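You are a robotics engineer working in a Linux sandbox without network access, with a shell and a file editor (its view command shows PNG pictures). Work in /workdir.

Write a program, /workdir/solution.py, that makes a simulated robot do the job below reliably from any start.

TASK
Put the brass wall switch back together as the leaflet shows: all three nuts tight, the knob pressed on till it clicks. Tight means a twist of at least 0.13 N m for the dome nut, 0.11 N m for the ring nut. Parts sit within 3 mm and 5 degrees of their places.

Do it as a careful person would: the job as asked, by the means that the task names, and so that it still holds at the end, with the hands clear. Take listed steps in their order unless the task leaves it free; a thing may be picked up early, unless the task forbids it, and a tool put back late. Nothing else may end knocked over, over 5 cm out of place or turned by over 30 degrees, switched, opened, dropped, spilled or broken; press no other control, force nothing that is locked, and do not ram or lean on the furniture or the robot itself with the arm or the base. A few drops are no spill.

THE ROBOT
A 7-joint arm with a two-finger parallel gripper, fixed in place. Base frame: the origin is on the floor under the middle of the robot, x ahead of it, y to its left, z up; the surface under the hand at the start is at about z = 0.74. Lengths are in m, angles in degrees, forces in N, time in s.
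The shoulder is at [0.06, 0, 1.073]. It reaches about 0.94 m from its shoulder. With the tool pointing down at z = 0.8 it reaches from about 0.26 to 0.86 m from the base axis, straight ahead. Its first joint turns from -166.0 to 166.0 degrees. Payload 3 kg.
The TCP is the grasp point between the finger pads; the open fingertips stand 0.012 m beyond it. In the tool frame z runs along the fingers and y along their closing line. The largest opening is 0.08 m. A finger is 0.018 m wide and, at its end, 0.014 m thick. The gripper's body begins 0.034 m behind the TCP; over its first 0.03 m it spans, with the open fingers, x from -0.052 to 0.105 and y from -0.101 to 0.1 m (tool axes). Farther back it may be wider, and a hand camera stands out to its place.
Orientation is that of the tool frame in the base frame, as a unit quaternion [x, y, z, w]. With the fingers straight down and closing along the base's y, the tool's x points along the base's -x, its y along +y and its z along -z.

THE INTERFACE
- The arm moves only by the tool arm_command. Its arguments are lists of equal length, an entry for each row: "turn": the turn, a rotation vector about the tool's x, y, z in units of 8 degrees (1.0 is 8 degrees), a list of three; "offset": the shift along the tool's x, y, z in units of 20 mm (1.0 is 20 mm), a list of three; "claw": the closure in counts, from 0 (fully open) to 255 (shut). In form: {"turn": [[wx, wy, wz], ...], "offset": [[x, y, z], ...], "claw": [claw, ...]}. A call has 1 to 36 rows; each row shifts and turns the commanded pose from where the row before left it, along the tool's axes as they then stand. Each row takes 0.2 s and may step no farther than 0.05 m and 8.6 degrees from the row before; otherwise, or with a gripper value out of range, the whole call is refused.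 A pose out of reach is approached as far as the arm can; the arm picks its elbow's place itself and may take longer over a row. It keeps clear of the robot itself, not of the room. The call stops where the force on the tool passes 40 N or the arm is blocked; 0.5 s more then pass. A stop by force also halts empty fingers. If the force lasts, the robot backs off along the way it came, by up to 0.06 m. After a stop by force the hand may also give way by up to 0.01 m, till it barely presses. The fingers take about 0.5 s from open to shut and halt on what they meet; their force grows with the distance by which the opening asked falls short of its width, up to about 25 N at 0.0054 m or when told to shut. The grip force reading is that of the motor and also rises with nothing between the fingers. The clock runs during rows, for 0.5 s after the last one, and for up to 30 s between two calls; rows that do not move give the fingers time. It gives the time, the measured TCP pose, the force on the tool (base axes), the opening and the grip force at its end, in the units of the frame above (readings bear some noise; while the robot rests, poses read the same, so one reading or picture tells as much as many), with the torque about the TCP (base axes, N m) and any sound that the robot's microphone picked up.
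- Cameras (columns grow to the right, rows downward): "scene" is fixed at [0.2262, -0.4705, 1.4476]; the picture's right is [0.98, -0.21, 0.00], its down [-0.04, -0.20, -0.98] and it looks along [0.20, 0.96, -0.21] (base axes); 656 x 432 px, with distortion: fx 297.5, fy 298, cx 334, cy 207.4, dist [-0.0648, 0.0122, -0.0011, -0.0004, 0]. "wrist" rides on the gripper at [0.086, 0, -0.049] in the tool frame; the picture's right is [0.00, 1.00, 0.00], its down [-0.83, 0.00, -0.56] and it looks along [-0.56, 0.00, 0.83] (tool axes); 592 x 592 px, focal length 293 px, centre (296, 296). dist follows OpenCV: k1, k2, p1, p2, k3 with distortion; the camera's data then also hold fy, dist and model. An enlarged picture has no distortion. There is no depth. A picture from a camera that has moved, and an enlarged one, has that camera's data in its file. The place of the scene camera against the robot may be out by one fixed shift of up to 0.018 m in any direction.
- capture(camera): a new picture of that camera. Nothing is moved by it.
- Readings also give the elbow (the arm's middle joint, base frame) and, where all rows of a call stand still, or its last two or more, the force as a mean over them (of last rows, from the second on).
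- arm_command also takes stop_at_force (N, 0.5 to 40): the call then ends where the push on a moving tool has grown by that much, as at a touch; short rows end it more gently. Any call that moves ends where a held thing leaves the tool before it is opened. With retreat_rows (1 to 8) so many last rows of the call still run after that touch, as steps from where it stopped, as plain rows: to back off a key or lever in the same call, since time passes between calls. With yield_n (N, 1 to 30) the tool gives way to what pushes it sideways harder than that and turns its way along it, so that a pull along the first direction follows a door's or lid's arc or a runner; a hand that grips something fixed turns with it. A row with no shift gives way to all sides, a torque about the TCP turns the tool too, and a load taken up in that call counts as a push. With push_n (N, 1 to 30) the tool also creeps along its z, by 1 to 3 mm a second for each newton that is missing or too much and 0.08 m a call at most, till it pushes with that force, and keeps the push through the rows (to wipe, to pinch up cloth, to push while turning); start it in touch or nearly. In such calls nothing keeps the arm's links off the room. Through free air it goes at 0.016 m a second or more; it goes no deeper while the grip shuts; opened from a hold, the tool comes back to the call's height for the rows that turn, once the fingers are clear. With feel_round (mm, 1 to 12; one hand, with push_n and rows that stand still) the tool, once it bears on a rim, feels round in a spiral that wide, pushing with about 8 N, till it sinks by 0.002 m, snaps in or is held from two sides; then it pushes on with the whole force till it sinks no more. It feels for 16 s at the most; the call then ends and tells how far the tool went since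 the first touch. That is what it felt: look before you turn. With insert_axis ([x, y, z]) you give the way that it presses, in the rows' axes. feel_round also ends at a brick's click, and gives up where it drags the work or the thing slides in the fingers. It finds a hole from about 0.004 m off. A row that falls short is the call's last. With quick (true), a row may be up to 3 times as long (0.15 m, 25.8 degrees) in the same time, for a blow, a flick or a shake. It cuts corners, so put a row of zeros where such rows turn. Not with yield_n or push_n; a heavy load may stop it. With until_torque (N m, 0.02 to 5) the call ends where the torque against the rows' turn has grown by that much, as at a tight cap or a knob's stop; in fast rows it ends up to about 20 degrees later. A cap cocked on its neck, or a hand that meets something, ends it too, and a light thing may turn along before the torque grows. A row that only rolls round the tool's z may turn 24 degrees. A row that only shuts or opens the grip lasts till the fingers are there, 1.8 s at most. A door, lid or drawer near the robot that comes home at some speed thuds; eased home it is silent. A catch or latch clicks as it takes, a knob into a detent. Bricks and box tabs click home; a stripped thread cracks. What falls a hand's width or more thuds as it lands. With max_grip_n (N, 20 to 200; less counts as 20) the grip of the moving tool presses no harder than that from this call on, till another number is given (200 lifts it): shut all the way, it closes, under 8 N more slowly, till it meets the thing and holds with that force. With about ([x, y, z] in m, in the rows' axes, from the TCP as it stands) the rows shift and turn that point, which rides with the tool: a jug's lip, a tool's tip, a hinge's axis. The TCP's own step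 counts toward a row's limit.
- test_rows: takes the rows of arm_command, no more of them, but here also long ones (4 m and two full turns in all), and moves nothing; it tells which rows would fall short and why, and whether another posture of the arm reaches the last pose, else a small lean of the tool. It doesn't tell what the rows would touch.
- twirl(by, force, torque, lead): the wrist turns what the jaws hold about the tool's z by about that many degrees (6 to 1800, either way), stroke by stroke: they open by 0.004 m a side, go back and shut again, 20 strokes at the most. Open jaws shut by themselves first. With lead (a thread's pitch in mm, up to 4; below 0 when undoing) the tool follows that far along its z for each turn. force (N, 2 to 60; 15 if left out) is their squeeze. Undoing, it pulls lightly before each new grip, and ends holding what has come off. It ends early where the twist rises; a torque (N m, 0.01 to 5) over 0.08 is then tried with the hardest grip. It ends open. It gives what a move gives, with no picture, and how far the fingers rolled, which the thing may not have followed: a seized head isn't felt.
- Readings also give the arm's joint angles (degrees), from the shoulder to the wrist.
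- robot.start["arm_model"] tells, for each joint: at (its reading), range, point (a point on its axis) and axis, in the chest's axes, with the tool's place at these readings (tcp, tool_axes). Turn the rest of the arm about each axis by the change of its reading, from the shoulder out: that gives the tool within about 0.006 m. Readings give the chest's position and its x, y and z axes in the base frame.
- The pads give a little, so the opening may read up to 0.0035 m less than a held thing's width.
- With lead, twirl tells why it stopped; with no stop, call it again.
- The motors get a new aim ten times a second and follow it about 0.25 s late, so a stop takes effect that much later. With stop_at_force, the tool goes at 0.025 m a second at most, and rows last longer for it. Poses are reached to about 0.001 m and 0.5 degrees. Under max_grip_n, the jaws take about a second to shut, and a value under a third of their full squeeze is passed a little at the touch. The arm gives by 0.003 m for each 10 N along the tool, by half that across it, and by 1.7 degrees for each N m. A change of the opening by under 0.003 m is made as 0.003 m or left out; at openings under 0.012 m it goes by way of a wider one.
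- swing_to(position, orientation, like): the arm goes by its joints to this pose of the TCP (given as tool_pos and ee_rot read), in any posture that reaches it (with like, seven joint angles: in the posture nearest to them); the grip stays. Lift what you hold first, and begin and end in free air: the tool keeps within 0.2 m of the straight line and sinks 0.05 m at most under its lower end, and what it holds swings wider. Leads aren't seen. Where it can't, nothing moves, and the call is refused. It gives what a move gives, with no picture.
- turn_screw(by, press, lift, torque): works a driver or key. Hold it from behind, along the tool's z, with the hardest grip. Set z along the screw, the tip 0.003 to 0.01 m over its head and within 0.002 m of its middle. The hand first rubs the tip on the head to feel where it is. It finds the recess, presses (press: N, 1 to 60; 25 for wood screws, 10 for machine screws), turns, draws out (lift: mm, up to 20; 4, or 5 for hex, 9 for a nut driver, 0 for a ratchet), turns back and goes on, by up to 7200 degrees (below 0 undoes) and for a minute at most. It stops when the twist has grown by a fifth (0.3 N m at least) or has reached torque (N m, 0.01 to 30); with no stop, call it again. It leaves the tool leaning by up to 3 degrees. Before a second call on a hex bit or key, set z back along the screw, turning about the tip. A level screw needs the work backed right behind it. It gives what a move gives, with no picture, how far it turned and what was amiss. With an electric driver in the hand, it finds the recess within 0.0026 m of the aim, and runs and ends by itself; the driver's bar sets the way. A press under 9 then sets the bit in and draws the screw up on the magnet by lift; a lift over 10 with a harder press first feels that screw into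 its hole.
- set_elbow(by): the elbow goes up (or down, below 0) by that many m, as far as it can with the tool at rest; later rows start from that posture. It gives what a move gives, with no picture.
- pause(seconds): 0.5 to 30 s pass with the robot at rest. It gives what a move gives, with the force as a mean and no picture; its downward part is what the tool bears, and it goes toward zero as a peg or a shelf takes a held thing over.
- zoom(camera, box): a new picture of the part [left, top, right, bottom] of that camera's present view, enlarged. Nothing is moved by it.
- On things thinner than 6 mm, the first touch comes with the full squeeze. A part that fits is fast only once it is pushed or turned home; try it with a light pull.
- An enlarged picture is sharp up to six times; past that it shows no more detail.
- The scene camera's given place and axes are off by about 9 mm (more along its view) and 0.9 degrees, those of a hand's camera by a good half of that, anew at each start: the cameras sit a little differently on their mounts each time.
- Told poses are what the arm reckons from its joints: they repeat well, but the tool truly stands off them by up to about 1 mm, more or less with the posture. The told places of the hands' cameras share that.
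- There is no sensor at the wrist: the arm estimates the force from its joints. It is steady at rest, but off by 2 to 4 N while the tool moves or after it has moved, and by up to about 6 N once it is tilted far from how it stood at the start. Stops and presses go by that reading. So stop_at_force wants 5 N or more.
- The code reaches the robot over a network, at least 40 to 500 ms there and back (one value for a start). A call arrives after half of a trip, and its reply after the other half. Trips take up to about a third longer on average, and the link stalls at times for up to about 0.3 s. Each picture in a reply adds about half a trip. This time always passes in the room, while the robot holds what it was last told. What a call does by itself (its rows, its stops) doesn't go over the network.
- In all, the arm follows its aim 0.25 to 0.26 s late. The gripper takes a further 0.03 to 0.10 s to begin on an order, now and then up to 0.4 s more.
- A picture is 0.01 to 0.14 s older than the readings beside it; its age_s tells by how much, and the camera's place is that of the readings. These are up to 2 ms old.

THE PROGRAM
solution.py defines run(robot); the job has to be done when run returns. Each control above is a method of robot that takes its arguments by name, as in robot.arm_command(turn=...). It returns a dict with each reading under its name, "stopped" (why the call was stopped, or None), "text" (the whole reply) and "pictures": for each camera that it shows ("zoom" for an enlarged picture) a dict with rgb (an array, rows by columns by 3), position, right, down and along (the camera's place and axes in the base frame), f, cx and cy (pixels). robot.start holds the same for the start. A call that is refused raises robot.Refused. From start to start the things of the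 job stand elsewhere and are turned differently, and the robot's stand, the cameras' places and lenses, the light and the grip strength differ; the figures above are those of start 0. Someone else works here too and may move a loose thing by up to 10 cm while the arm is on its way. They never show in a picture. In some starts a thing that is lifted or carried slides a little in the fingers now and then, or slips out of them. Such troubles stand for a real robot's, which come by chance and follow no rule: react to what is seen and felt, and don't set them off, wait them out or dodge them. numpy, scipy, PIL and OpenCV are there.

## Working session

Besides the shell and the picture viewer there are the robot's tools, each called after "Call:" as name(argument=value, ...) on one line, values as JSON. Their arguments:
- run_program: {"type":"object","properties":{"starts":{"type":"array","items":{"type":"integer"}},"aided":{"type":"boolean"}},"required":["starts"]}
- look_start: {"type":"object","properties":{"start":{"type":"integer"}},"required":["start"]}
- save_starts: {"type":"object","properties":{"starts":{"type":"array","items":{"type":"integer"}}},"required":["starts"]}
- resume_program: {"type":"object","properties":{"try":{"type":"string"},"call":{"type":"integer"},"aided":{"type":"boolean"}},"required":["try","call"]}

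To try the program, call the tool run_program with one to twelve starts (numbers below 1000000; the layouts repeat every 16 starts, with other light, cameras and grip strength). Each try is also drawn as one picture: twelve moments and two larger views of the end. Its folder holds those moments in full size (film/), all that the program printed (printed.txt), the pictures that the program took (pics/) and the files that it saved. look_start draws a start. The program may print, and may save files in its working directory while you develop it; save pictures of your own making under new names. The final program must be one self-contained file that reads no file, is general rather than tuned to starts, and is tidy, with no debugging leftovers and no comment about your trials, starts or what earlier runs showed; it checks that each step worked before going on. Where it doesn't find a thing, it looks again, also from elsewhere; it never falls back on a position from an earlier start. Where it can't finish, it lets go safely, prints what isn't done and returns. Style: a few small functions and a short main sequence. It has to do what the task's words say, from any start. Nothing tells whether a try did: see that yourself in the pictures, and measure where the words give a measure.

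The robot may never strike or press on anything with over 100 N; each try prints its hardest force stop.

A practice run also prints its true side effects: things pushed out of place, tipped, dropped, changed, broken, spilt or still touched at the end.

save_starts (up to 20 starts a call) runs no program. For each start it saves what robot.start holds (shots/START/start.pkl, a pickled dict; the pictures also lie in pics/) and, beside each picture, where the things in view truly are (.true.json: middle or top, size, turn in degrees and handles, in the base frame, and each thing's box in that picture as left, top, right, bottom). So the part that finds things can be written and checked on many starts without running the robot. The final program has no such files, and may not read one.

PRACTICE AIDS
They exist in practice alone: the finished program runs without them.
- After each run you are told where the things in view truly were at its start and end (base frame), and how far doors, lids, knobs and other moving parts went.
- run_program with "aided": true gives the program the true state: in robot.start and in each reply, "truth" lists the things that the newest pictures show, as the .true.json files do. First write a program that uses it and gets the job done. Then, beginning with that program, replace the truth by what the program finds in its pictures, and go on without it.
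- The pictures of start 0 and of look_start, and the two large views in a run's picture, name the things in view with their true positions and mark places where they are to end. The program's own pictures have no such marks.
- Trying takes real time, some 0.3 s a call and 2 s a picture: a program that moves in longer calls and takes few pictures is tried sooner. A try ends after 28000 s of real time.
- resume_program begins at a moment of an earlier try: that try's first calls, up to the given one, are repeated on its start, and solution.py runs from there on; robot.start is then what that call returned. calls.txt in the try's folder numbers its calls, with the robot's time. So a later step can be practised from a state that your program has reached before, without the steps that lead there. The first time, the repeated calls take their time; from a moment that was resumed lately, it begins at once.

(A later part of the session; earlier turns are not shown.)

```bash
cd /workdir; cat $(ls -d runs/*/ | tail -1)printed.txt | cut -c1-700
```

```text
go [0.4  0.38 1.  ] -> [0.4001 0.3792 0.9997] err [ 0.1 -0.8 -0.3] [-0.1497  0.062  -0.0282] F [-0.3, 0.3, 1.9] w 0.08 None [] 1.8
(0, 0, 0) (0, 0, 0) 1 moved [ 0.2122  0.4959 -0.2985] [0.1056 0.0434 0.3616] [0.3996 0.3794 1.    ] [-0.6, -0.6, 1.3] [0.12, -0.13, -0.03] [56.1, -1.5, -7.9, 131.5, -0.3, 50.0, 3.6]
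(0, 0, 0) (0, 0, 0) 1 moved [0. 0. 0.] [0. 0. 0.] [0.3996 0.3794 1.    ] [-0.7, -0.5, 1.3] [0.08, -0.14, -0.04] [56.1, -1.5, -7.9, 131.5, -0.3, 50.0, 3.6]
(0, 0, 0) (0, 0, 0) 1 moved [0. 0. 0.] [0. 0. 0.] [0.3996 0.3794 1.    ] [-0.6, -0.5, 1.4] [0.1, -0.12, -0.02] [56.1, -1.5, -7.9, 131.5, -0.3, 50.0, 3.6]
(0, 0, 0) (0, 0, 0) 5 moved [0. 0. 0.] [0. 0. 0.] [0.3996 0.3794 1.    ] [-0.6, -0.5, 1.3] [0.09, -0.14, -0.03] [56.1, -1.5, -7.9, 131.5, -0.3, 50.0, 3.6]
(0.3, 0, 0) (0, 0, 0) 1 moved [0. 0. 0.] [0. 0. 0.] [0.3996 0.3794 1.    ] [-0.7, -0.6, 1.4] [0.14, -0.13, -0.01] [56.1, -1.5, -7.9, 131.5, -0.3, 50.0, 3.6]
(0.3, 0, 0) (0, 0, 0) 1 moved [0. 0. 0.] [0. 0. 0.] [0.3996 0.3794 1.    ] [-0.6, -0.4, 1.4] [0.09, -0.13, -0.01] [56.1, -1.5, -7.9, 131.5, -0.3, 50.0, 3.6]
(0.3, 0, 0) (0, 0, 0) 1 moved [0. 0. 0.] [0. 0. 0.] [0.3996 0.3794 1.    ] [-0.6, -0.5, 1.4] [0.08, -0.14, 0.0] [56.1, -1.5, -7.9, 131.5, -0.3, 50.0, 3.6]
(0.3, 0, 0) (0, 0, 0) 1 moved [0. 0. 0.] [0. 0. 0.] [0.3996 0.3794 1.    ] [-0.6, -0.5, 1.4] [0.1, -0.11, -0.03] [56.1, -1.5, -7.9, 131.5, -0.3, 50.0, 3.6]
(0.3, 0, 0) (0, 0, 0) 1 moved [ 0.7735 -0.7823 -0.0992] [0. 0. 0.] [0.3996 0.3783 1.0001] [0.2, -1.0, 0.1] [0.17, -0.04, -0.05] [56.0, -1.6, -7.9, 131.7, -0.3, 50.0, 3.6]
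(0.3, 0, 0) (0, 0, 0) 1 moved [0.0711 0.0703 0.0002] [0. 0. 0.] [0.3995 0.3783 1.0001] [0.2, -0.9, 0.1] [0.19, -0.05, -0.07] [56.0, -1.6, -7.9, 131.7, -0.3, 50.0, 3.6]
(-0.3, 0, 0) (0, 0, 0) 1 moved [0. 0. 0.] [0. 0. 0.] [0.3995 0.3783 1.0001] [0.2, -0.8, 0.0] [0.15, -0.09, -0.07] [56.0, -1.6, -7.9, 131.7, -0.3, 50.0, 3.6]
(-0.3, 0, 0) (0, 0, 0) 1 moved [0. 0. 0.] [0. 0. 0.] [0.3995 0.3783 1.0001] [0.3, -0.9, 0.1] [0.19, -0.03, -0.07] [56.0, -1.6, -7.9, 131.7, -0.3, 50.0, 3.6]
(-0.3, 0, 0) (0, 0, 0) 1 moved [-0.6329  0.64    0.0993] [0. 0. 0.] [0.3995 0.3792 1.    ] [0.3, -0.5, 1.5] [0.11, 0.08, -0.08] [56.1, -1.5, -7.9, 131.5, -0.3, 50.0, 3.6]
(-0.3, 0, 0) (0, 0, 0) 1 moved [ 0.0688 -0.3539 -0.1001] [0. 0. 0.] [0.3997 0.3789 1.0001] [0.3, -0.4, 1.5] [0.14, 0.09, -0.1] [56.0, -1.5, -7.9, 131.6, -0.3, 50.0, 3.6]
(-0.3, 0, 0) (0, 0, 0) 1 moved [0.0008 0.1414 0.0001] [0. 0. 0.] [0.3996 0.379  1.0001] [0.3, -0.4, 1.5] [0.1, 0.08, -0.08] [56.0, -1.5, -7.9, 131.6, -0.3, 50.0, 3.6]
(-0.3, 0, 0) (0, 0, 0) 1 moved [-0.7747  0.4996 -0.1011] [0. 0. 0.] [0.3998 0.3799 1.0002] [-0.1, -0.3, 2.3] [0.08, 0.05, -0.05] [56.1, -1.4, -7.8, 131.4, -0.2, 50.1, 3.6]
(0, 0.3, 0) (0, 0, 0) 1 moved [-0.0006 -0.1413 -0.1001] [0. 0. 0.] [0.3999 0.3798 1.0003] [-0.1, -0.3, 2.4] [0.1, 0.07, -0.09] [56.1, -1.4, -7.9, 131.4, -0.2, 50.1, 3.6]
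(0, 0.3, 0) (0, 0, 0) 1 moved [0. 0. 0.] [0. 0. 0.] [0.3999 0.3798 1.0003] [0.0, -0.3, 2.4] [0.1, 0.06, -0.05] [56.1, -1.4, -7.9, 131.4, -0.2, 50.1, 3.6]
(0, 0.3, 0) (0, 0, 0) 1 moved [-0.0002 -0.0001  0.1   ] [0. 0. 0.] [0.3999 0.3798 1.0002] [0.0, -0.3, 2.4] [0.1, 0.04, -0.08] [56.1, -1.4, -7.9, 131.4, -0.2, 50.1, 3.6]
(0, 0.3, 0) (0, 0, 0) 1 moved [0.6434 1.1984 0.0021] [0. 0. 0.] [0.3986 0.3802 1.0002] [-0.3, -0.5, 1.1] [0.15, 0.0, -0.08] [56.1, -1.5, -7.8, 131.5, -0.3, 50.0, 3.8]
(0, 0.3, 0) (0, 0, 0) 1 moved [-0.9165  0.5002  0.0987] [0. 0. 0.] [0.3989 0.3812 1.0001] [-0.3, -0.8, 0.6] [0.15, 0.01, -0.06] [56.1, -1.3, -7.7, 131.3, -0.2, 50.1, 3.8]
(0, 0.3, 0) (0, 0, 0) 1 moved [-0.0711 -0.0703 -0.0002] [0. 0. 0.] [0.399  0.3812 1.0001] [-0.3, -0.8, 0.6] [0.15, 0.0, -0.04] [56.1, -1.3, -7.8, 131.3, -0.2, 50.1, 3.8]
(0, -0.3, 0) (0, 0, 0) 1 moved [-0.0703  0.0711 -0.0001] [0. 0. 0.] [0.399  0.3813 1.0001] [-0.1, -0.8, 0.5] [0.15, 0.01, -0.06] [56.1, -1.3, -7.8, 131.3, -0.2, 50.1, 3.8]
(0, -0.3, 0) (0, 0, 0) 1 moved [0. 0. 0.] [0. 0. 0.] [0.399  0.3813 1.0001] [-0.2, -0.8, 0.6] [0.14, 0.02, -0.06] [56.1, -1.3, -7.8, 131.3, -0.2, 50.1, 3.8]
(0, -0.3, 0) (0, 0, 0) 1 moved [ 0.3435 -1.7697 -0.1007] [0. 0. 0.] [0.4    0.3798 1.0002] [-0.3, -0.5, -0.3] [0.1, 0.02, -0.02] [56.0, -1.4, -7.8, 131.4, -0.2, 50.1, 3.6]
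(0, -0.3, 0) (0, 0, 0) 1 moved [-0.0703  0.0711 -0.0001] [0. 0. 0.] [0.4    0.3799 1.0002] [-0.2, -0.5, -0.2] [0.11, 0.0, 0.0] [56.0, -1.4, -7.8, 131.4, -0.2, 50.1, 3.6]
(0, -0.3, 0) (0, 0, 0) 1 moved [0.0711 0.0703 0.0002] [0. 0. 0.] [0.3999 0.3799 1.0002] [-0.3, -0.5, -0.2] [0.08, -0.01, -0.01] [56.0, -1.4, -7.8, 131.4, -0.2, 50.1, 3.6]
(0, -0.3, 0) (0, 0, 0) 1 moved [-0.0711 -0.0703 -0.0002] [0. 0. 0.] [0.4    0.3799 1.0002] [-0.2, -0.4, -0.2] [0.07, 0.02, -0.02] [56.0, -1.4, -7.8, 131.4, -0.2, 50.1, 3.6]
(0, 0, 0.3) (0, 0, 0) 1 moved [0.0711 0.0703 0.0002] [0. 0. 0.] [0.3999 0.3799 1.0002] [-0.3, -0.5, -0.2] [0.07, 0.01, -0.04] [56.0, -1.4, -7.8, 131.4, -0.2, 50.1, 3.6]
(0, 0, 0.3) (0, 0, 0) 1 moved [-0.0711 -0.0703 -0.0002] [0. 0. 0.] [0.4    0.3799 1.0002] [-0.3, -0.5, -0.2] [0.1, 0.0, -0.02] [56.0, -1.4, -7.8, 131.4, -0.2, 50.1, 3.6]
(0, 0, 0.3) (0, 0, 0) 1 moved [0.0705 0.2111 0.8003] [0. 0. 0.] [0.3998 0.38   0.9994] [-0.4, -0.1, 0.7] [0.03, -0.02, 0.0] [56.0, -1.3, -7.8, 131.4, -0.2, 49.9, 3.6]
(0, 0, 0.3) (0, 0, 0) 1 moved [0. 0. 0.] [0. 0. 0.] [0.3998 0.38   0.9994] [-0.4, 0.0, 0.6] [0.01, -0.02, 0.0] [56.0, -1.3, -7.8, 131.4, -0.2, 49.9, 3.6]
(0, 0, -0.3) (0, 0, 0) 1 moved [0. 0. 0.] [0. 0. 0.] [0.3998 0.38   0.9994] [-0.5, -0.1, 0.7] [0.03, -0.03, 0.02] [56.0, -1.3, -7.8, 131.4, -0.2, 49.9, 3.6]
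(0, 0, -0.3) (0, 0, 0) 1 moved [0. 0. 0.] [0. 0. 0.] [0.3998 0.38   0.9994] [-0.5, -0.1, 0.5] [0.03, -0.02, -0.01] [56.0, -1.3, -7.8, 131.4, -0.2, 49.9, 3.6]
(0, 0, -0.3) (0, 0, 0) 1 moved [-0.1387  0.143  -1.0001] [0. 0. 0.] [0.3998 0.3802 1.0004] [-0.1, -1.2, 0.9] [0.1, -0.02, -0.08] [56.0, -1.4, -7.8, 131.4, -0.2, 50.1, 3.6]
(0, 0, -0.3) (0, 0, 0) 1 moved [ 0.0703 -0.0711  0.0001] [0. 0. 0.] [0.3998 0.3801 1.0004] [-0.1, -1.2, 0.9] [0.1, -0.04, -0.08] [56.0, -1.4, -7.8, 131.4, -0.2, 50.1, 3.6]
(0, 0, 0) (0, 0, 0.2) 1 moved [0. 0. 0.] [0. 0. 0.] [0.3998 0.3801 1.0004] [-0.1, -1.2, 1.0] [0.1, -0.02, -0.09] [56.0, -1.4, -7.8, 131.4, -0.2, 50.1, 3.6]
(0, 0, 0) (0, 0, 0.2) 1 moved [0. 0. 0.] [0. 0. 0.] [0.3998 0.3801 1.0004] [-0.3, -1.3, 0.9] [0.12, -0.02, -0.07] [56.0, -1.4, -7.8, 131.4, -0.2, 50.1, 3.6]
(0, 0, 0) (0, 0, 0.2) 1 moved [-0.0703  0.0711 -0.0001] [-0.0005 -0.0002  0.5109] [0.3998 0.3802 1.0004] [-1.2, 0.2, -0.2] [0.0, -0.18, -0.06] [56.0, -1.4, -7.8, 131.4, -0.2, 50.1, 4.2]
(0, 0, 0) (0, 0, 0.2) 1 moved [ 0.0697 -0.0717  0.0001] [0. 0. 0.] [0.3998 0.3801 1.0004] [-1.2, 0.3, -0.2] [0.0, -0.15, -0.06] [56.0, -1.4, -7.8, 131.4, -0.2, 50.1, 4.1]
(0, 0, 0) (0.2, 0, 0) 1 moved [0. 0. 0.] [0. 0. 0.] [0.3998 0.3801 1.0004] [-1.2, 0.2, -0.2] [0.0, -0.16, -0.07] [56.0, -1.4, -7.8, 131.4, -0.2, 50.1, 4.1]
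(0, 0, 0) (0.2, 0, 0) 1 moved [-0.0697  0.0717 -0.0001] [ 0.4911 -0.2955 -0.1489] [0.3998 0.3802 1.0004] [-0.9, 0.2, 0.5] [-0.02, -0.16, -0.04] [56.0, -1.5, -7.7, 131.6, -0.8, 49.7, 4.6]
(0, 0, 0) (0.2, 0, 0) 1 moved [-0.0014 -0.1406  0.1011] [0.     0.0007 0.1493] [0.3999 0.3801 1.0003] [-1.0, 0.2, 0.5] [0.0, -0.18, -0.05] [56.0, -1.5, -7.7, 131.6, -0.8, 49.7, 4.6]
(0, 0, 0) (0.2, 0, 0) 1 moved [-0.0697  0.0717 -0.0003] [ 0.2323  0.3415 -0.0017] [0.3999 0.3802 1.0003] [-0.8, -0.4, 0.8] [-0.03, -0.16, -0.04] [56.0, -1.3, -7.6, 131.2, -1.1, 50.3, 4.9]
(0, 0, 0) (0, 0.2, 0) 1 moved [-0.0717 -0.0697  0.0006] [0. 0. 0.] [0.4    0.3802 1.0003] [-0.7, -0.2, 0.7] [-0.06, -0.16, -0.05] [56.0, -1.3, -7.6, 131.2, -1.1, 50.3, 4.9]
(0, 0, 0) (0, 0.2, 0) 1 moved [ 0.0717  0.0697 -0.0006] [0. 0. 0.] [0.3999 0.3802 1.0003] [-0.7, -0.3, 0.6] [-0.03, -0.15, -0.07] [56.0, -1.3, -7.6, 131.2, -1.1, 50.3, 4.9]
(0, 0, 0) (0, 0.2, 0) 1 moved [ 0.1393 -0.1435  0.0021] [ 0.3395  0.3847 -0.0449] [0.3999 0.38   1.0003] [-1.0, -0.6, -0.7] [-0.01, -0.17, -0.09] [56.0, -1.1, -7.6, 130.9, -1.4, 50.9, 5.1]
(0, 0, 0) (0, 0.2, 0) 1 moved [-0.0708 -0.0715 -0.0994] [0. 0. 0.] [0.4    0.38   1.0004] [-1.2, -0.6, -0.7] [-0.01, -0.19, -0.09] [56.0, -1.1, -7.6, 130.9, -1.4, 50.9, 5.1]
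(20, 0, 0) (0, 0, 0) 1 moved [19.6614 -0.1406 -0.3131] [0. 0. 0.] [0.386  0.3662 1.0009] [0.6, -0.9, 0.5] [0.09, -0.05, -0.12] [56.0, -4.5, -7.3, 134.7, -2.0, 50.3, 5.7]
(-20, 0, 0) (0, 0, 0) 1 moved [-19.3129  -0.2177   0.3227] [-0.0431  0.1062 -0.0011] [0.4    0.3795 1.0004] [-1.2, -1.4, 0.4] [0.34, -0.11, -0.03] [55.7, -1.1, -7.4, 130.8, -1.3, 51.0, 5.0]
(0, 20, 0) (0, 0, 0) 1 moved [-0.2883 19.9486 -0.043 ] [ 0.0431 -0.1062  0.0011] [0.3863 0.394  1.0001] [-0.1, -2.7, 1.1] [0.22, 0.0, -0.12] [56.7, -0.8, -6.1, 130.5, -1.3, 51.0, 7.3]
(0, -20, 0) (0, 0, 0) 1 moved [ -0.0005 -20.0789   0.4572] [-0.1492  0.0619 -0.1074] [0.4003 0.3796 1.    ] [0.6, -0.1, -0.7] [-0.03, -0.1, -0.1] [55.4, -1.1, -7.1, 130.9, -1.3, 50.9, 4.9]
(0, 0, 20) (0, 0, 0) 1 moved [-0.0031 -0.0512 20.1042] [ 0.1492 -0.0619  0.1074] [0.4004 0.3792 0.9799] [0.3, -0.3, 1.5] [0.08, 0.08, -0.1] [55.2, 0.7, -6.9, 132.1, -1.1, 48.0, 4.8]
(0, 0, -20) (0, 0, 0) 1 moved [  0.3331   0.07   -19.8021] [0. 0. 0.] [0.4    0.3794 0.9997] [-0.2, -0.7, -0.2] [0.07, -0.02, -0.01] [55.1, -1.2, -6.7, 131.0, -1.4, 50.9, 5.0]
(20, 0, 0) (0, 0, 0) 1 moved [19.666  -0.2945 -1.0105] [0. 0. 0.] [0.3861 0.3655 1.0009] [0.6, -0.9, 0.7] [0.12, -0.08, 0.01] [55.0, -4.5, -6.4, 134.8, -1.9, 50.2, 5.6]
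(-20, 0, 0) (0, 0, 0) 1 moved [-19.5101   0.8456   0.302 ] [-0.0431  0.1062 -0.0011] [0.3995 0.3797 1.0004] [-0.5, -0.9, 0.9] [0.15, -0.19, -0.06] [54.8, -1.1, -6.4, 130.9, -1.3, 51.0, 5.0]
(0, 20, 0) (0, 0, 0) 1 moved [-0.5094 19.3153 -0.0347] [ 0.0431 -0.1062  0.0011] [0.3864 0.3939 1.0001] [-0.7, -1.4, 0.8] [0.24, -0.25, -0.07] [55.8, -0.8, -5.2, 130.5, -1.3, 51.1, 7.3]
(0, -20, 0) (0, 0, 0) 1 moved [  0.4296 -19.6606   0.4538] [-0.1492  0.0619 -0.1074] [0.3998 0.3795 1.    ] [0.3, -0.7, 0.9] [-0.05, -0.07, -0.09] [54.5, -1.2, -6.2, 131.0, -1.3, 50.9, 4.9]
(0, 0, 20) (0, 0, 0) 1 moved [ 0.0053 -0.0634 19.3043] [ 0.1492 -0.0619  0.1074] [0.3999 0.3791 0.9807] [1.1, -0.9, -0.4] [0.0, -0.1, -0.24] [54.3, 0.5, -6.0, 132.2, -1.2, 48.0, 4.9]
(0, 0, -20) (0, 0, 0) 1 moved [  0.1135   0.0147 -19.1031] [0. 0. 0.] [0.3997 0.3794 0.9998] [-0.5, 1.2, -1.4] [-0.17, -0.24, -0.16] [54.2, -1.2, -5.8, 131.0, -1.4, 50.8, 5.0]
(20, 0, 0) (0, 0, 0) 1 moved [19.7998 -0.4272 -0.4067] [0. 0. 0.] [0.3858 0.3653 1.0004] [-1.2, -0.3, 0.8] [0.04, -0.15, -0.02] [54.1, -4.4, -5.6, 134.8, -1.8, 50.2, 5.5]
(-20, 0, 0) (0, 0, 0) 1 moved [-20.3665   0.2918   0.3038] [-0.0431  0.1062 -0.0011] [0.4002 0.3797 0.9999] [0.0, -0.8, 1.3] [0.13, -0.12, -0.1] [53.9, -1.0, -5.5, 130.8, -1.3, 51.0, 5.0]
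(0, 20, 0) (0, 0, 0) 1 moved [-0.1438 20.0863 -0.1438] [ 0.0431 -0.1062  0.0011] [0.3863 0.3942 0.9997] [-0.5, -1.5, 1.6] [0.27, -0.06, -0.13] [54.9, -0.8, -4.3, 130.5, -1.3, 51.0, 7.3]
(0, -20, 0) (0, 0, 0) 1 moved [  0.5678 -20.237   -0.0347] [-0.1492  0.0619 -0.1074] [0.4    0.3793 1.0001] [1.1, -1.2, -0.2] [0.09, 0.09, -0.01] [53.6, -1.2, -5.3, 131.0, -1.3, 50.9, 4.9]
(0, 0, 20) (0, 0, 0) 1 moved [-0.6379  0.17   20.1942] [ 0.1492 -0.0619  0.1074] [0.4004 0.3795 0.9799] [-2.6, -1.4, -0.2] [0.23, -0.34, -0.03] [53.4, 0.7, -5.1, 132.0, -1.2, 48.0, 4.9]
(0, 0, -20) (0, 0, 0) 1 moved [  0.8239  -0.437  -20.0886] [0. 0. 0.] [0.4   0.379 1.   ] [-1.7, -0.3, -1.2] [0.05, -0.38, -0.08] [53.3, -1.2, -4.9, 131.0, -1.3, 50.9, 5.0]
{'stopped': None, 'text': 'would fall short: row 1 (row 1: the arm is stretched; short by 0.219 m and 0.0 degrees; no clear posture reaches the last pose from here)', 'would fall short': 'row 1 (row 1: the arm is stretched; short by 0.219 m and 0.0 degrees; no clear posture reaches the last pose from here)', 'pictures': {}}
{'stopped': None, 'text': 'every row is in reach', 'every row is in reach': '', 'pictures': {}}
clock: 59.1
tool_pos: [0.4001, 0.3792, 0.9999]
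ee_rot: [-0.376, 0.926, -0.01, -0.001]
wrist_force: [-1.8, -0.3, -1.4]
mean force: [-1.71, -0.25, -1.36]
torque: [0.05, -0.41, -0.05]
grip_width: 0.08
gripper_force: 0.0
joint angles: [53.3, -1.1, -4.9, 131.0, -1.3, 50.9, 5.0]
elbow: [0.1111, 0.0569, 1.391]
chest position: [0.0002, 0.0001, 1.0729]
chest axes: [[1.0, 0.0, 0.0], [0.0, 1.0, 0.0], [0.0, 0.0, 1.0]]
```

```bash
cd /workdir; cat > dev/lib0.py <<'E'
import numpy as np, cv2, pickle, time
from scipy.spatial.transform import Rotation as Rot
np.set_printoptions(precision=4, suppress=True, linewidth=160)
CAM_P = np.array([0.086, 0, -0.0482])

def down(yaw, pitch=0.0, roll=0.0):
    return (Rot.from_euler('z', yaw, degrees=True) * Rot.from_quat([0, 1, 0, 0]) * Rot.from_euler('y', pitch, degrees=True) * Rot.from_euler('x', roll, degrees=True))

class Arm:
    def __init__(s, robot):
        s.r = robot; s.last = robot.start; s.claw = 0; s.n = 0; s.verbose = True
        s.sync()
    def sync(s): s.cp, s.cR = s.p, s.R
    @property
    def p(s): return np.array(s.last['tool_pos'])
    @property
    def R(s): return Rot.from_quat(s.last['ee_rot'])
    def rows(s, p, R, step=0.04, ang=8.0, n=None):
        p0, R0 = s.cp, s.cR
        rv = (R0.inv() * R).as_rotvec()
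        if n is None: n = max(1, int(np.ceil(max(np.linalg.norm(p - p0) / step, np.degrees(np.linalg.norm(rv)) / ang))))
        T, O = [], []
        for i in range(n):
            Ri = R0 * Rot.from_rotvec(rv * i / n)
            O.append((Ri.inv().apply((p - p0) / n) / 0.02).tolist()); T.append((np.degrees(rv / n) / 8).tolist())
        return T, O
    def go(s, p, R=None, step=0.04, ang=8.0, rest=1, **kw):
        p = np.array(p, float); R = s.cR if R is None else R
        T, O = s.rows(p, R, step, ang)
        T += [[0,0,0]]*rest; O += [[0,0,0]]*rest
        for i in range(0, len(T), 36):
            s.last = s.r.arm_command(turn=T[i:i+36], offset=O[i:i+36], claw=[s.claw] * len(T[i:i+36]), **kw)
            if s.last['stopped']: break
        s.cp, s.cR = p, R
        e = s.p - p
        if s.verbose: print('go', p, 'err', np.round(e * 1000,1), np.round(np.degrees((R.inv() * s.R).as_rotvec()),2), 'F', s.last['wrist_force'], 'w', s.last['grip_width'], s.last['stopped'], s.last['clock'])
        if s.last['stopped'] or np.linalg.norm(e) > 0.004 or 'push_n' in kw or 'yield_n' in kw: s.sync()
        return s.last
    def grip(s, width, **kw):
        s.claw = int(round(255 * (1 - width / 0.08)))
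        s.last = s.r.arm_command(turn=[[0, 0, 0]], offset=[[0, 0, 0]], claw=[s.claw], **kw)
        print('grip', width, s.last['grip_width'], s.last['gripper_force'], s.last['wrist_force'], s.last['stopped'])
        return s.last
    def save(s, name, rep):
        pickle.dump(dict(rep, arm={k: v for k, v in s.last.items() if k != 'pictures'}), open(name + '.pkl', 'wb'))
        return rep
    def zoom(s, box, name, cam='wrist'):
        return s.save(name, s.r.zoom(camera=cam, box=[int(round(b)) for b in box]))['pictures']['zoom']
    def shot(s, name, cam='wrist'):
        return s.save(name, s.r.capture(camera=cam))['pictures'][cam]
    def cam(s):
        R = s.R
        return dict(position=s.p + R.apply(CAM_P), right=R.apply([0, 1, 0]), down=R.apply([-0.8268, 0, -0.5625]), along=R.apply([-0.5625, 0, 0.8268]), f=292.6, cx=296, cy=296)
    def zoom_on(s, P, rad, name):
        c = s.cam(); u = project(c, P)
        d = np.array(P) - c['position']
        h = max(49.5, min(296, 292.6 * rad * np.linalg.norm(d) / (d @ c['along']) ** 2))
        u = np.clip(u, h, 592 - h)
        return s.zoom([u[0] - h, u[1] - h, u[0] + h, u[1] + h], name)
    def view(s, P, R, dist, off=0.0):
        """camera at dist from P, which is seen off degrees from the tool's z toward the fingers"""
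        ray = R.apply([-np.sin(np.radians(off)), 0, np.cos(np.radians(off))])
        return s.go(np.array(P) - dist * ray - R.apply(CAM_P), R)

def project(pic, P):
    d = np.asarray(P, float) - pic['position']
    z = d @ pic['along']
    return np.stack([pic['cx'] + pic['f'] * (d @ pic['right']) / z, pic['cy'] + pic['f'] * (d @ pic['down']) / z], -1)
E
cat > dev/e3.py <<'E'
def run(robot):
    a = Arm(robot)
    T = {}
    for t in robot.start['truth']: T.setdefault(t['name'], []).append(t)
    a.go([0.35, 0.40, 1.05], down(48))
    A = [0.36, 0.44, 0.74]
    k = 0
    for yaw, pitch, roll, d, off in [(48,0,0,.3,20),(48,0,0,.22,20),(48,20,0,.26,20),(48,-20,0,.26,20),(48,0,20,.26,20),(48,0,-20,.26,20),(0,0,0,.26,20),(-45,0,0,.26,20),(48,0,0,.26,0),(90,0,0,.26,20),(135,0,0,.26,20),(180,0,0,.26,20),(225,0,0,.26,20),(135,0,0,.26,0)]:
        a.view(A, down(yaw, pitch, roll), d, off); a.shot(f'cal{k:02d}'); k += 1
    def closeups(name, P, rad, yaws, d=0.16):
        k = 0
        for yaw, pitch, off in yaws:
            a.go([a.cp[0], a.cp[1], max(a.cp[2], 0.92)])
            R = down(yaw, pitch)
            ray = R.apply([-np.sin(np.radians(off)), 0, np.cos(np.radians(off))])
            p = np.array(P) - d * ray - R.apply(CAM_P)
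            a.go([p[0], p[1], max(p[2], 0.92)], R)
            a.go(p)
            a.zoom_on(P, rad, f'{name}{k}'); k += 1
    closeups('rocker', [0.308, 0.387, 0.759], 0.032, [(133,0,0),(133,-10,40),(43,-10,40),(-47,-10,40),(0,0,35)], 0.18)
    closeups('dome', [0.279, 0.448, 0.747], 0.02, [(48,0,0),(48,-10,40),(0,0,35)], 0.17)
    closeups('lamp', [0.38, 0.591, 0.759], 0.032, [(25,0,0),(25,-10,40),(115,-10,40),(70,0,35)], 0.18)
    closeups('grid', [0.227, 0.677, 0.744], 0.10, [(51,0,0),(51,0,35),(141,0,0),(141,-10,40)], 0.17)
    a.zoom_on([0.227+0.05*0.63, 0.677+0.05*0.777, 0.744], 0.04, 'grid4'); a.zoom_on([0.227-0.05*0.63, 0.677-0.05*0.777, 0.744], 0.04, 'grid5')
    a.go([0.3,0.5,1.0], down(45))
    closeups('box', [0.485, 0.44, 0.78], 0.12, [(45,0,0),(45,0,30),(0,0,30),(90,0,30)], 0.20)
    closeups('knob', [0.566, 0.188, 0.75], 0.022, [(20,0,0),(20,-10,40),(110,-10,40)], 0.16)
    closeups('plate', [0.719, 0.221, 0.746], 0.10, [(36,0,10),(36,0,35),(-54,0,0),(-54,-10,40)], 0.17)
    a.zoom_on([0.719+0.045*0.81, 0.221+0.045*0.588, 0.746], 0.04, 'plate4'); a.zoom_on([0.719-0.045*0.81, 0.221-0.045*0.588, 0.746], 0.04, 'plate5')
    closeups('ring', [0.596, 0.348, 0.744], 0.02, [(45,0,0),(45,0,30)], 0.19)
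    closeups('dimmer', [0.551, 0.47, 0.766], 0.035, [(45,0,10),(45,0,25)], 0.21)
E
cat dev/lib0.py dev/e3.py > solution.py
```

```text
(no output)
```

Call:
run_program(starts=[0], aided=true)

```text
start 0: the program ran to its end; ended at 189 s after 158 calls; force stops 0; side effects: none; picture: runs/005_start0/film.png
truly, at the start (base frame, m): switch grid middle [0.227, 0.677, 0.744], turned 51.0 degrees; rocker switch middle [0.3, 0.531, 0.759], turned 118.0 degrees; rocker switch middle [0.308, 0.387, 0.759], turned -137.0 degrees; dimmer module middle [0.551, 0.47, 0.766], turned -57.0 degrees; pilot lamp middle [0.38, 0.591, 0.759], turned 115.0 degrees; brass cover plate middle [0.719, 0.221, 0.746], turned 36.0 degrees; dome nut middle [0.365, 0.44, 0.747], turned 166.0 degrees; dome nut middle [0.279, 0.448, 0.747], turned 37.0 degrees; ring nut middle [0.596, 0.348, 0.744], turned -143.0 degrees; dimmer knob middle [0.566, 0.188, 0.75], turned 117.0 degrees
truly, at the end (base frame, m): switch grid middle [0.227, 0.677, 0.744], turned 51.0 degrees; rocker switch middle [0.3, 0.531, 0.759], turned 118.0 degrees; rocker switch middle [0.308, 0.387, 0.759], turned -137.0 degrees; dimmer module middle [0.551, 0.47, 0.766], turned -57.0 degrees; pilot lamp middle [0.38, 0.591, 0.759], turned 115.0 degrees; brass cover plate middle [0.719, 0.221, 0.746], turned 36.0 degrees; dome nut middle [0.365, 0.44, 0.747], turned 166.0 degrees; dome nut middle [0.279, 0.448, 0.747], turned 37.0 degrees; ring nut middle [0.596, 0.348, 0.744], turned -143.0 degrees; dimmer knob middle [0.566, 0.188, 0.75], turned 117.0 degrees; leaflet middle [0.642, 0.591, 0.873], turned -45.0 degrees
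None 150.6
go [0.5761 0.1603 0.92  ] err [-0.3 -0.2  0.3] [ 0.12 -0.03 -0.05] F [0.3, -1.1, 0.4] w 0.08 None 152.2
go [0.7647 0.2542 0.92  ] err [ 0.3 -0.5  0.7] [0.04 0.25 0.36] F [0.1, 0.0, 0.2] w 0.08 None 155.1
go [0.7647 0.2542 0.8652] err [ 0.2 -0.8  0.3] [0.07 0.14 0.25] F [-1.2, -2.0, -0.4] w 0.08 None 156.3
go [0.7647 0.2542 0.92  ] err [-0.2 -0.8  0.9] [0.07 0.14 0.25] F [-1.5, -1.5, -0.2] w 0.08 None 157.7
go [0.7097 0.2142 0.92  ] err [0.2 0.1 0.3] [0.11 0.04 0.25] F [0.0, -1.9, 1.0] w 0.08 None 158.9
go [0.7097 0.2142 0.8371] err [ 0.5 -0.5  0.6] [0.07 0.14 0.25] F [-0.5, -0.2, -0.2] w 0.08 None 160.3
go [0.7097 0.2142 0.92  ] err [ 0.  -0.   1.2] [0.07 0.14 0.25] F [-1.1, -0.6, 0.2] w 0.08 None 161.9
go [0.7695 0.1514 0.92  ] err [ 0.3 -0.3  1.1] [ 0.1  -0.05  0.1 ] F [-0.5, -0.1, 0.1] w 0.08 None 165.1
go [0.7695 0.1514 0.8678] err [-0.1 -0.4  0.6] [ 0.1  -0.05  0.  ] F [0.2, -0.9, -0.5] w 0.08 None 166.3
go [0.7695 0.1514 0.92  ] err [ 0.1 -0.9  0.8] [ 0.1  -0.05  0.  ] F [1.2, -0.8, 0.8] w 0.08 None 167.7
go [0.6972 0.2511 0.92  ] err [-0.2 -0.5  0.3] [-0.1  -0.11  0.37] F [-1.3, -0.1, -1.9] w 0.08 None 169.5
go [0.6972 0.2511 0.8227] err [-0.1 -0.9  0.7] [-0.1  -0.11  0.37] F [1.0, 0.0, 0.1] w 0.08 None 170.9
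go [0.6972 0.2511 0.92  ] err [ 0.1 -1.   0.4] [-0.1  -0.11  0.37] F [0.2, -0.9, -0.9] w 0.08 None 172.9
go [0.6568 0.4088 0.92  ] err [ 0.3 -0.4  0.4] [ 0.26 -0.02  0.23] F [-0.5, -2.7, 1.5] w 0.08 None 176.3
go [0.6568 0.4088 0.8858] err [ 0.4 -0.4  0.4] [ 0.26 -0.02  0.23] F [0.0, -0.2, 0.9] w 0.08 None 177.3
go [0.6568 0.4088 0.92  ] err [ 0.1 -0.3  0.7] [ 0.26 -0.02  0.23] F [0.7, -2.5, -0.4] w 0.08 None 178.5
go [0.5896 0.3416 0.92  ] err [-0.2 -0.1  0.2] [ 0.15 -0.06  0.23] F [-0.1, -1.0, 0.2] w 0.08 None 179.9
go [0.5896 0.3416 0.8603] err [-0.3 -0.2  0.6] [ 0.26 -0.02  0.23] F [-0.4, 0.6, 0.6] w 0.08 None 181.1
go [0.5896 0.3416 0.92  ] err [ 0.1 -0.3  0.5] [ 0.26 -0.02  0.23] F [0.2, -1.1, -0.4] w 0.08 None 182.7
go [0.586  0.505  0.9246] err [ 0.3 -0.  -0. ] [ 0.26 -0.02  0.23] F [0.4, 0.0, 0.7] w 0.08 None 184.5
go [0.586  0.505  0.9246] err [ 0.6 -0.3 -0.1] [ 0.26 -0.02  0.23] F [0.5, -0.2, 0.6] w 0.08 None 185.5
go [0.586  0.505  0.9246] err [ 0.6 -0.3 -0.1] [ 0.26 -0.02  0.23] F [0.4, -0.2, 0.6] w 0.08 None 186.8
go [0.5491 0.4681 0.92  ] err [ 0.3 -0.4  0.4] [ 0.26 -0.02  0.23] F [0.2, -0.2, 0.9] w 0.08 None 188.0
go [0.5491 0.4681 0.9081] err [ 0.4 -0.2  0.3] [ 0.26 -0.02  0.23] F [1.0, -1.8, -0.5] w 0.08 None 189.0
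```

```bash
cd /workdir; cat > dev/mont.py <<'E'
import sys,pickle,cv2,numpy as np,glob
def load(f):
    d=pickle.load(open(f,'rb')); p=list(d['pictures'].values())[0]; return p
def mont(ims,cols,out,size=None,labels=None):
    ims=[np.ascontiguousarray(cv2.resize(i,(size,size),interpolation=cv2.INTER_AREA) if size else i) for i in ims]
    if labels:
        for i,l in zip(ims,labels): cv2.putText(i,l,(3,14),0,0.5,(255,255,0),1)
    while len(ims)%cols: ims.append(np.zeros_like(ims[0]))
    cv2.imwrite(out,np.vstack([np.hstack(ims[i:i+cols]) for i in range(0,len(ims),cols)])[...,::-1])
if __name__=='__main__':
    cols=int(sys.argv[1]); size=int(sys.argv[2]); out=sys.argv[3]
    fs=sys.argv[4:]
    mont([load(f)['rgb'] if f.endswith('pkl') else cv2.imread(f)[...,::-1] for f in fs],cols,out,size,[f.split('/')[-1][:-4] for f in fs])
E
R=runs/005_start0; python3 dev/mont.py 4 400 tmp/a.png $R/rocker?.pkl $R/dome?.pkl $R/lamp?.pkl;  python3 dev/mont.py 4 400 tmp/b.png $R/grid?.pkl $R/plate?.pkl; python3 dev/mont.py 4 400 tmp/c.png $R/box?.pkl $R/knob?.pkl $R/ring?.pkl $R/dimmer?.pkl
```

```text
(no output)
```

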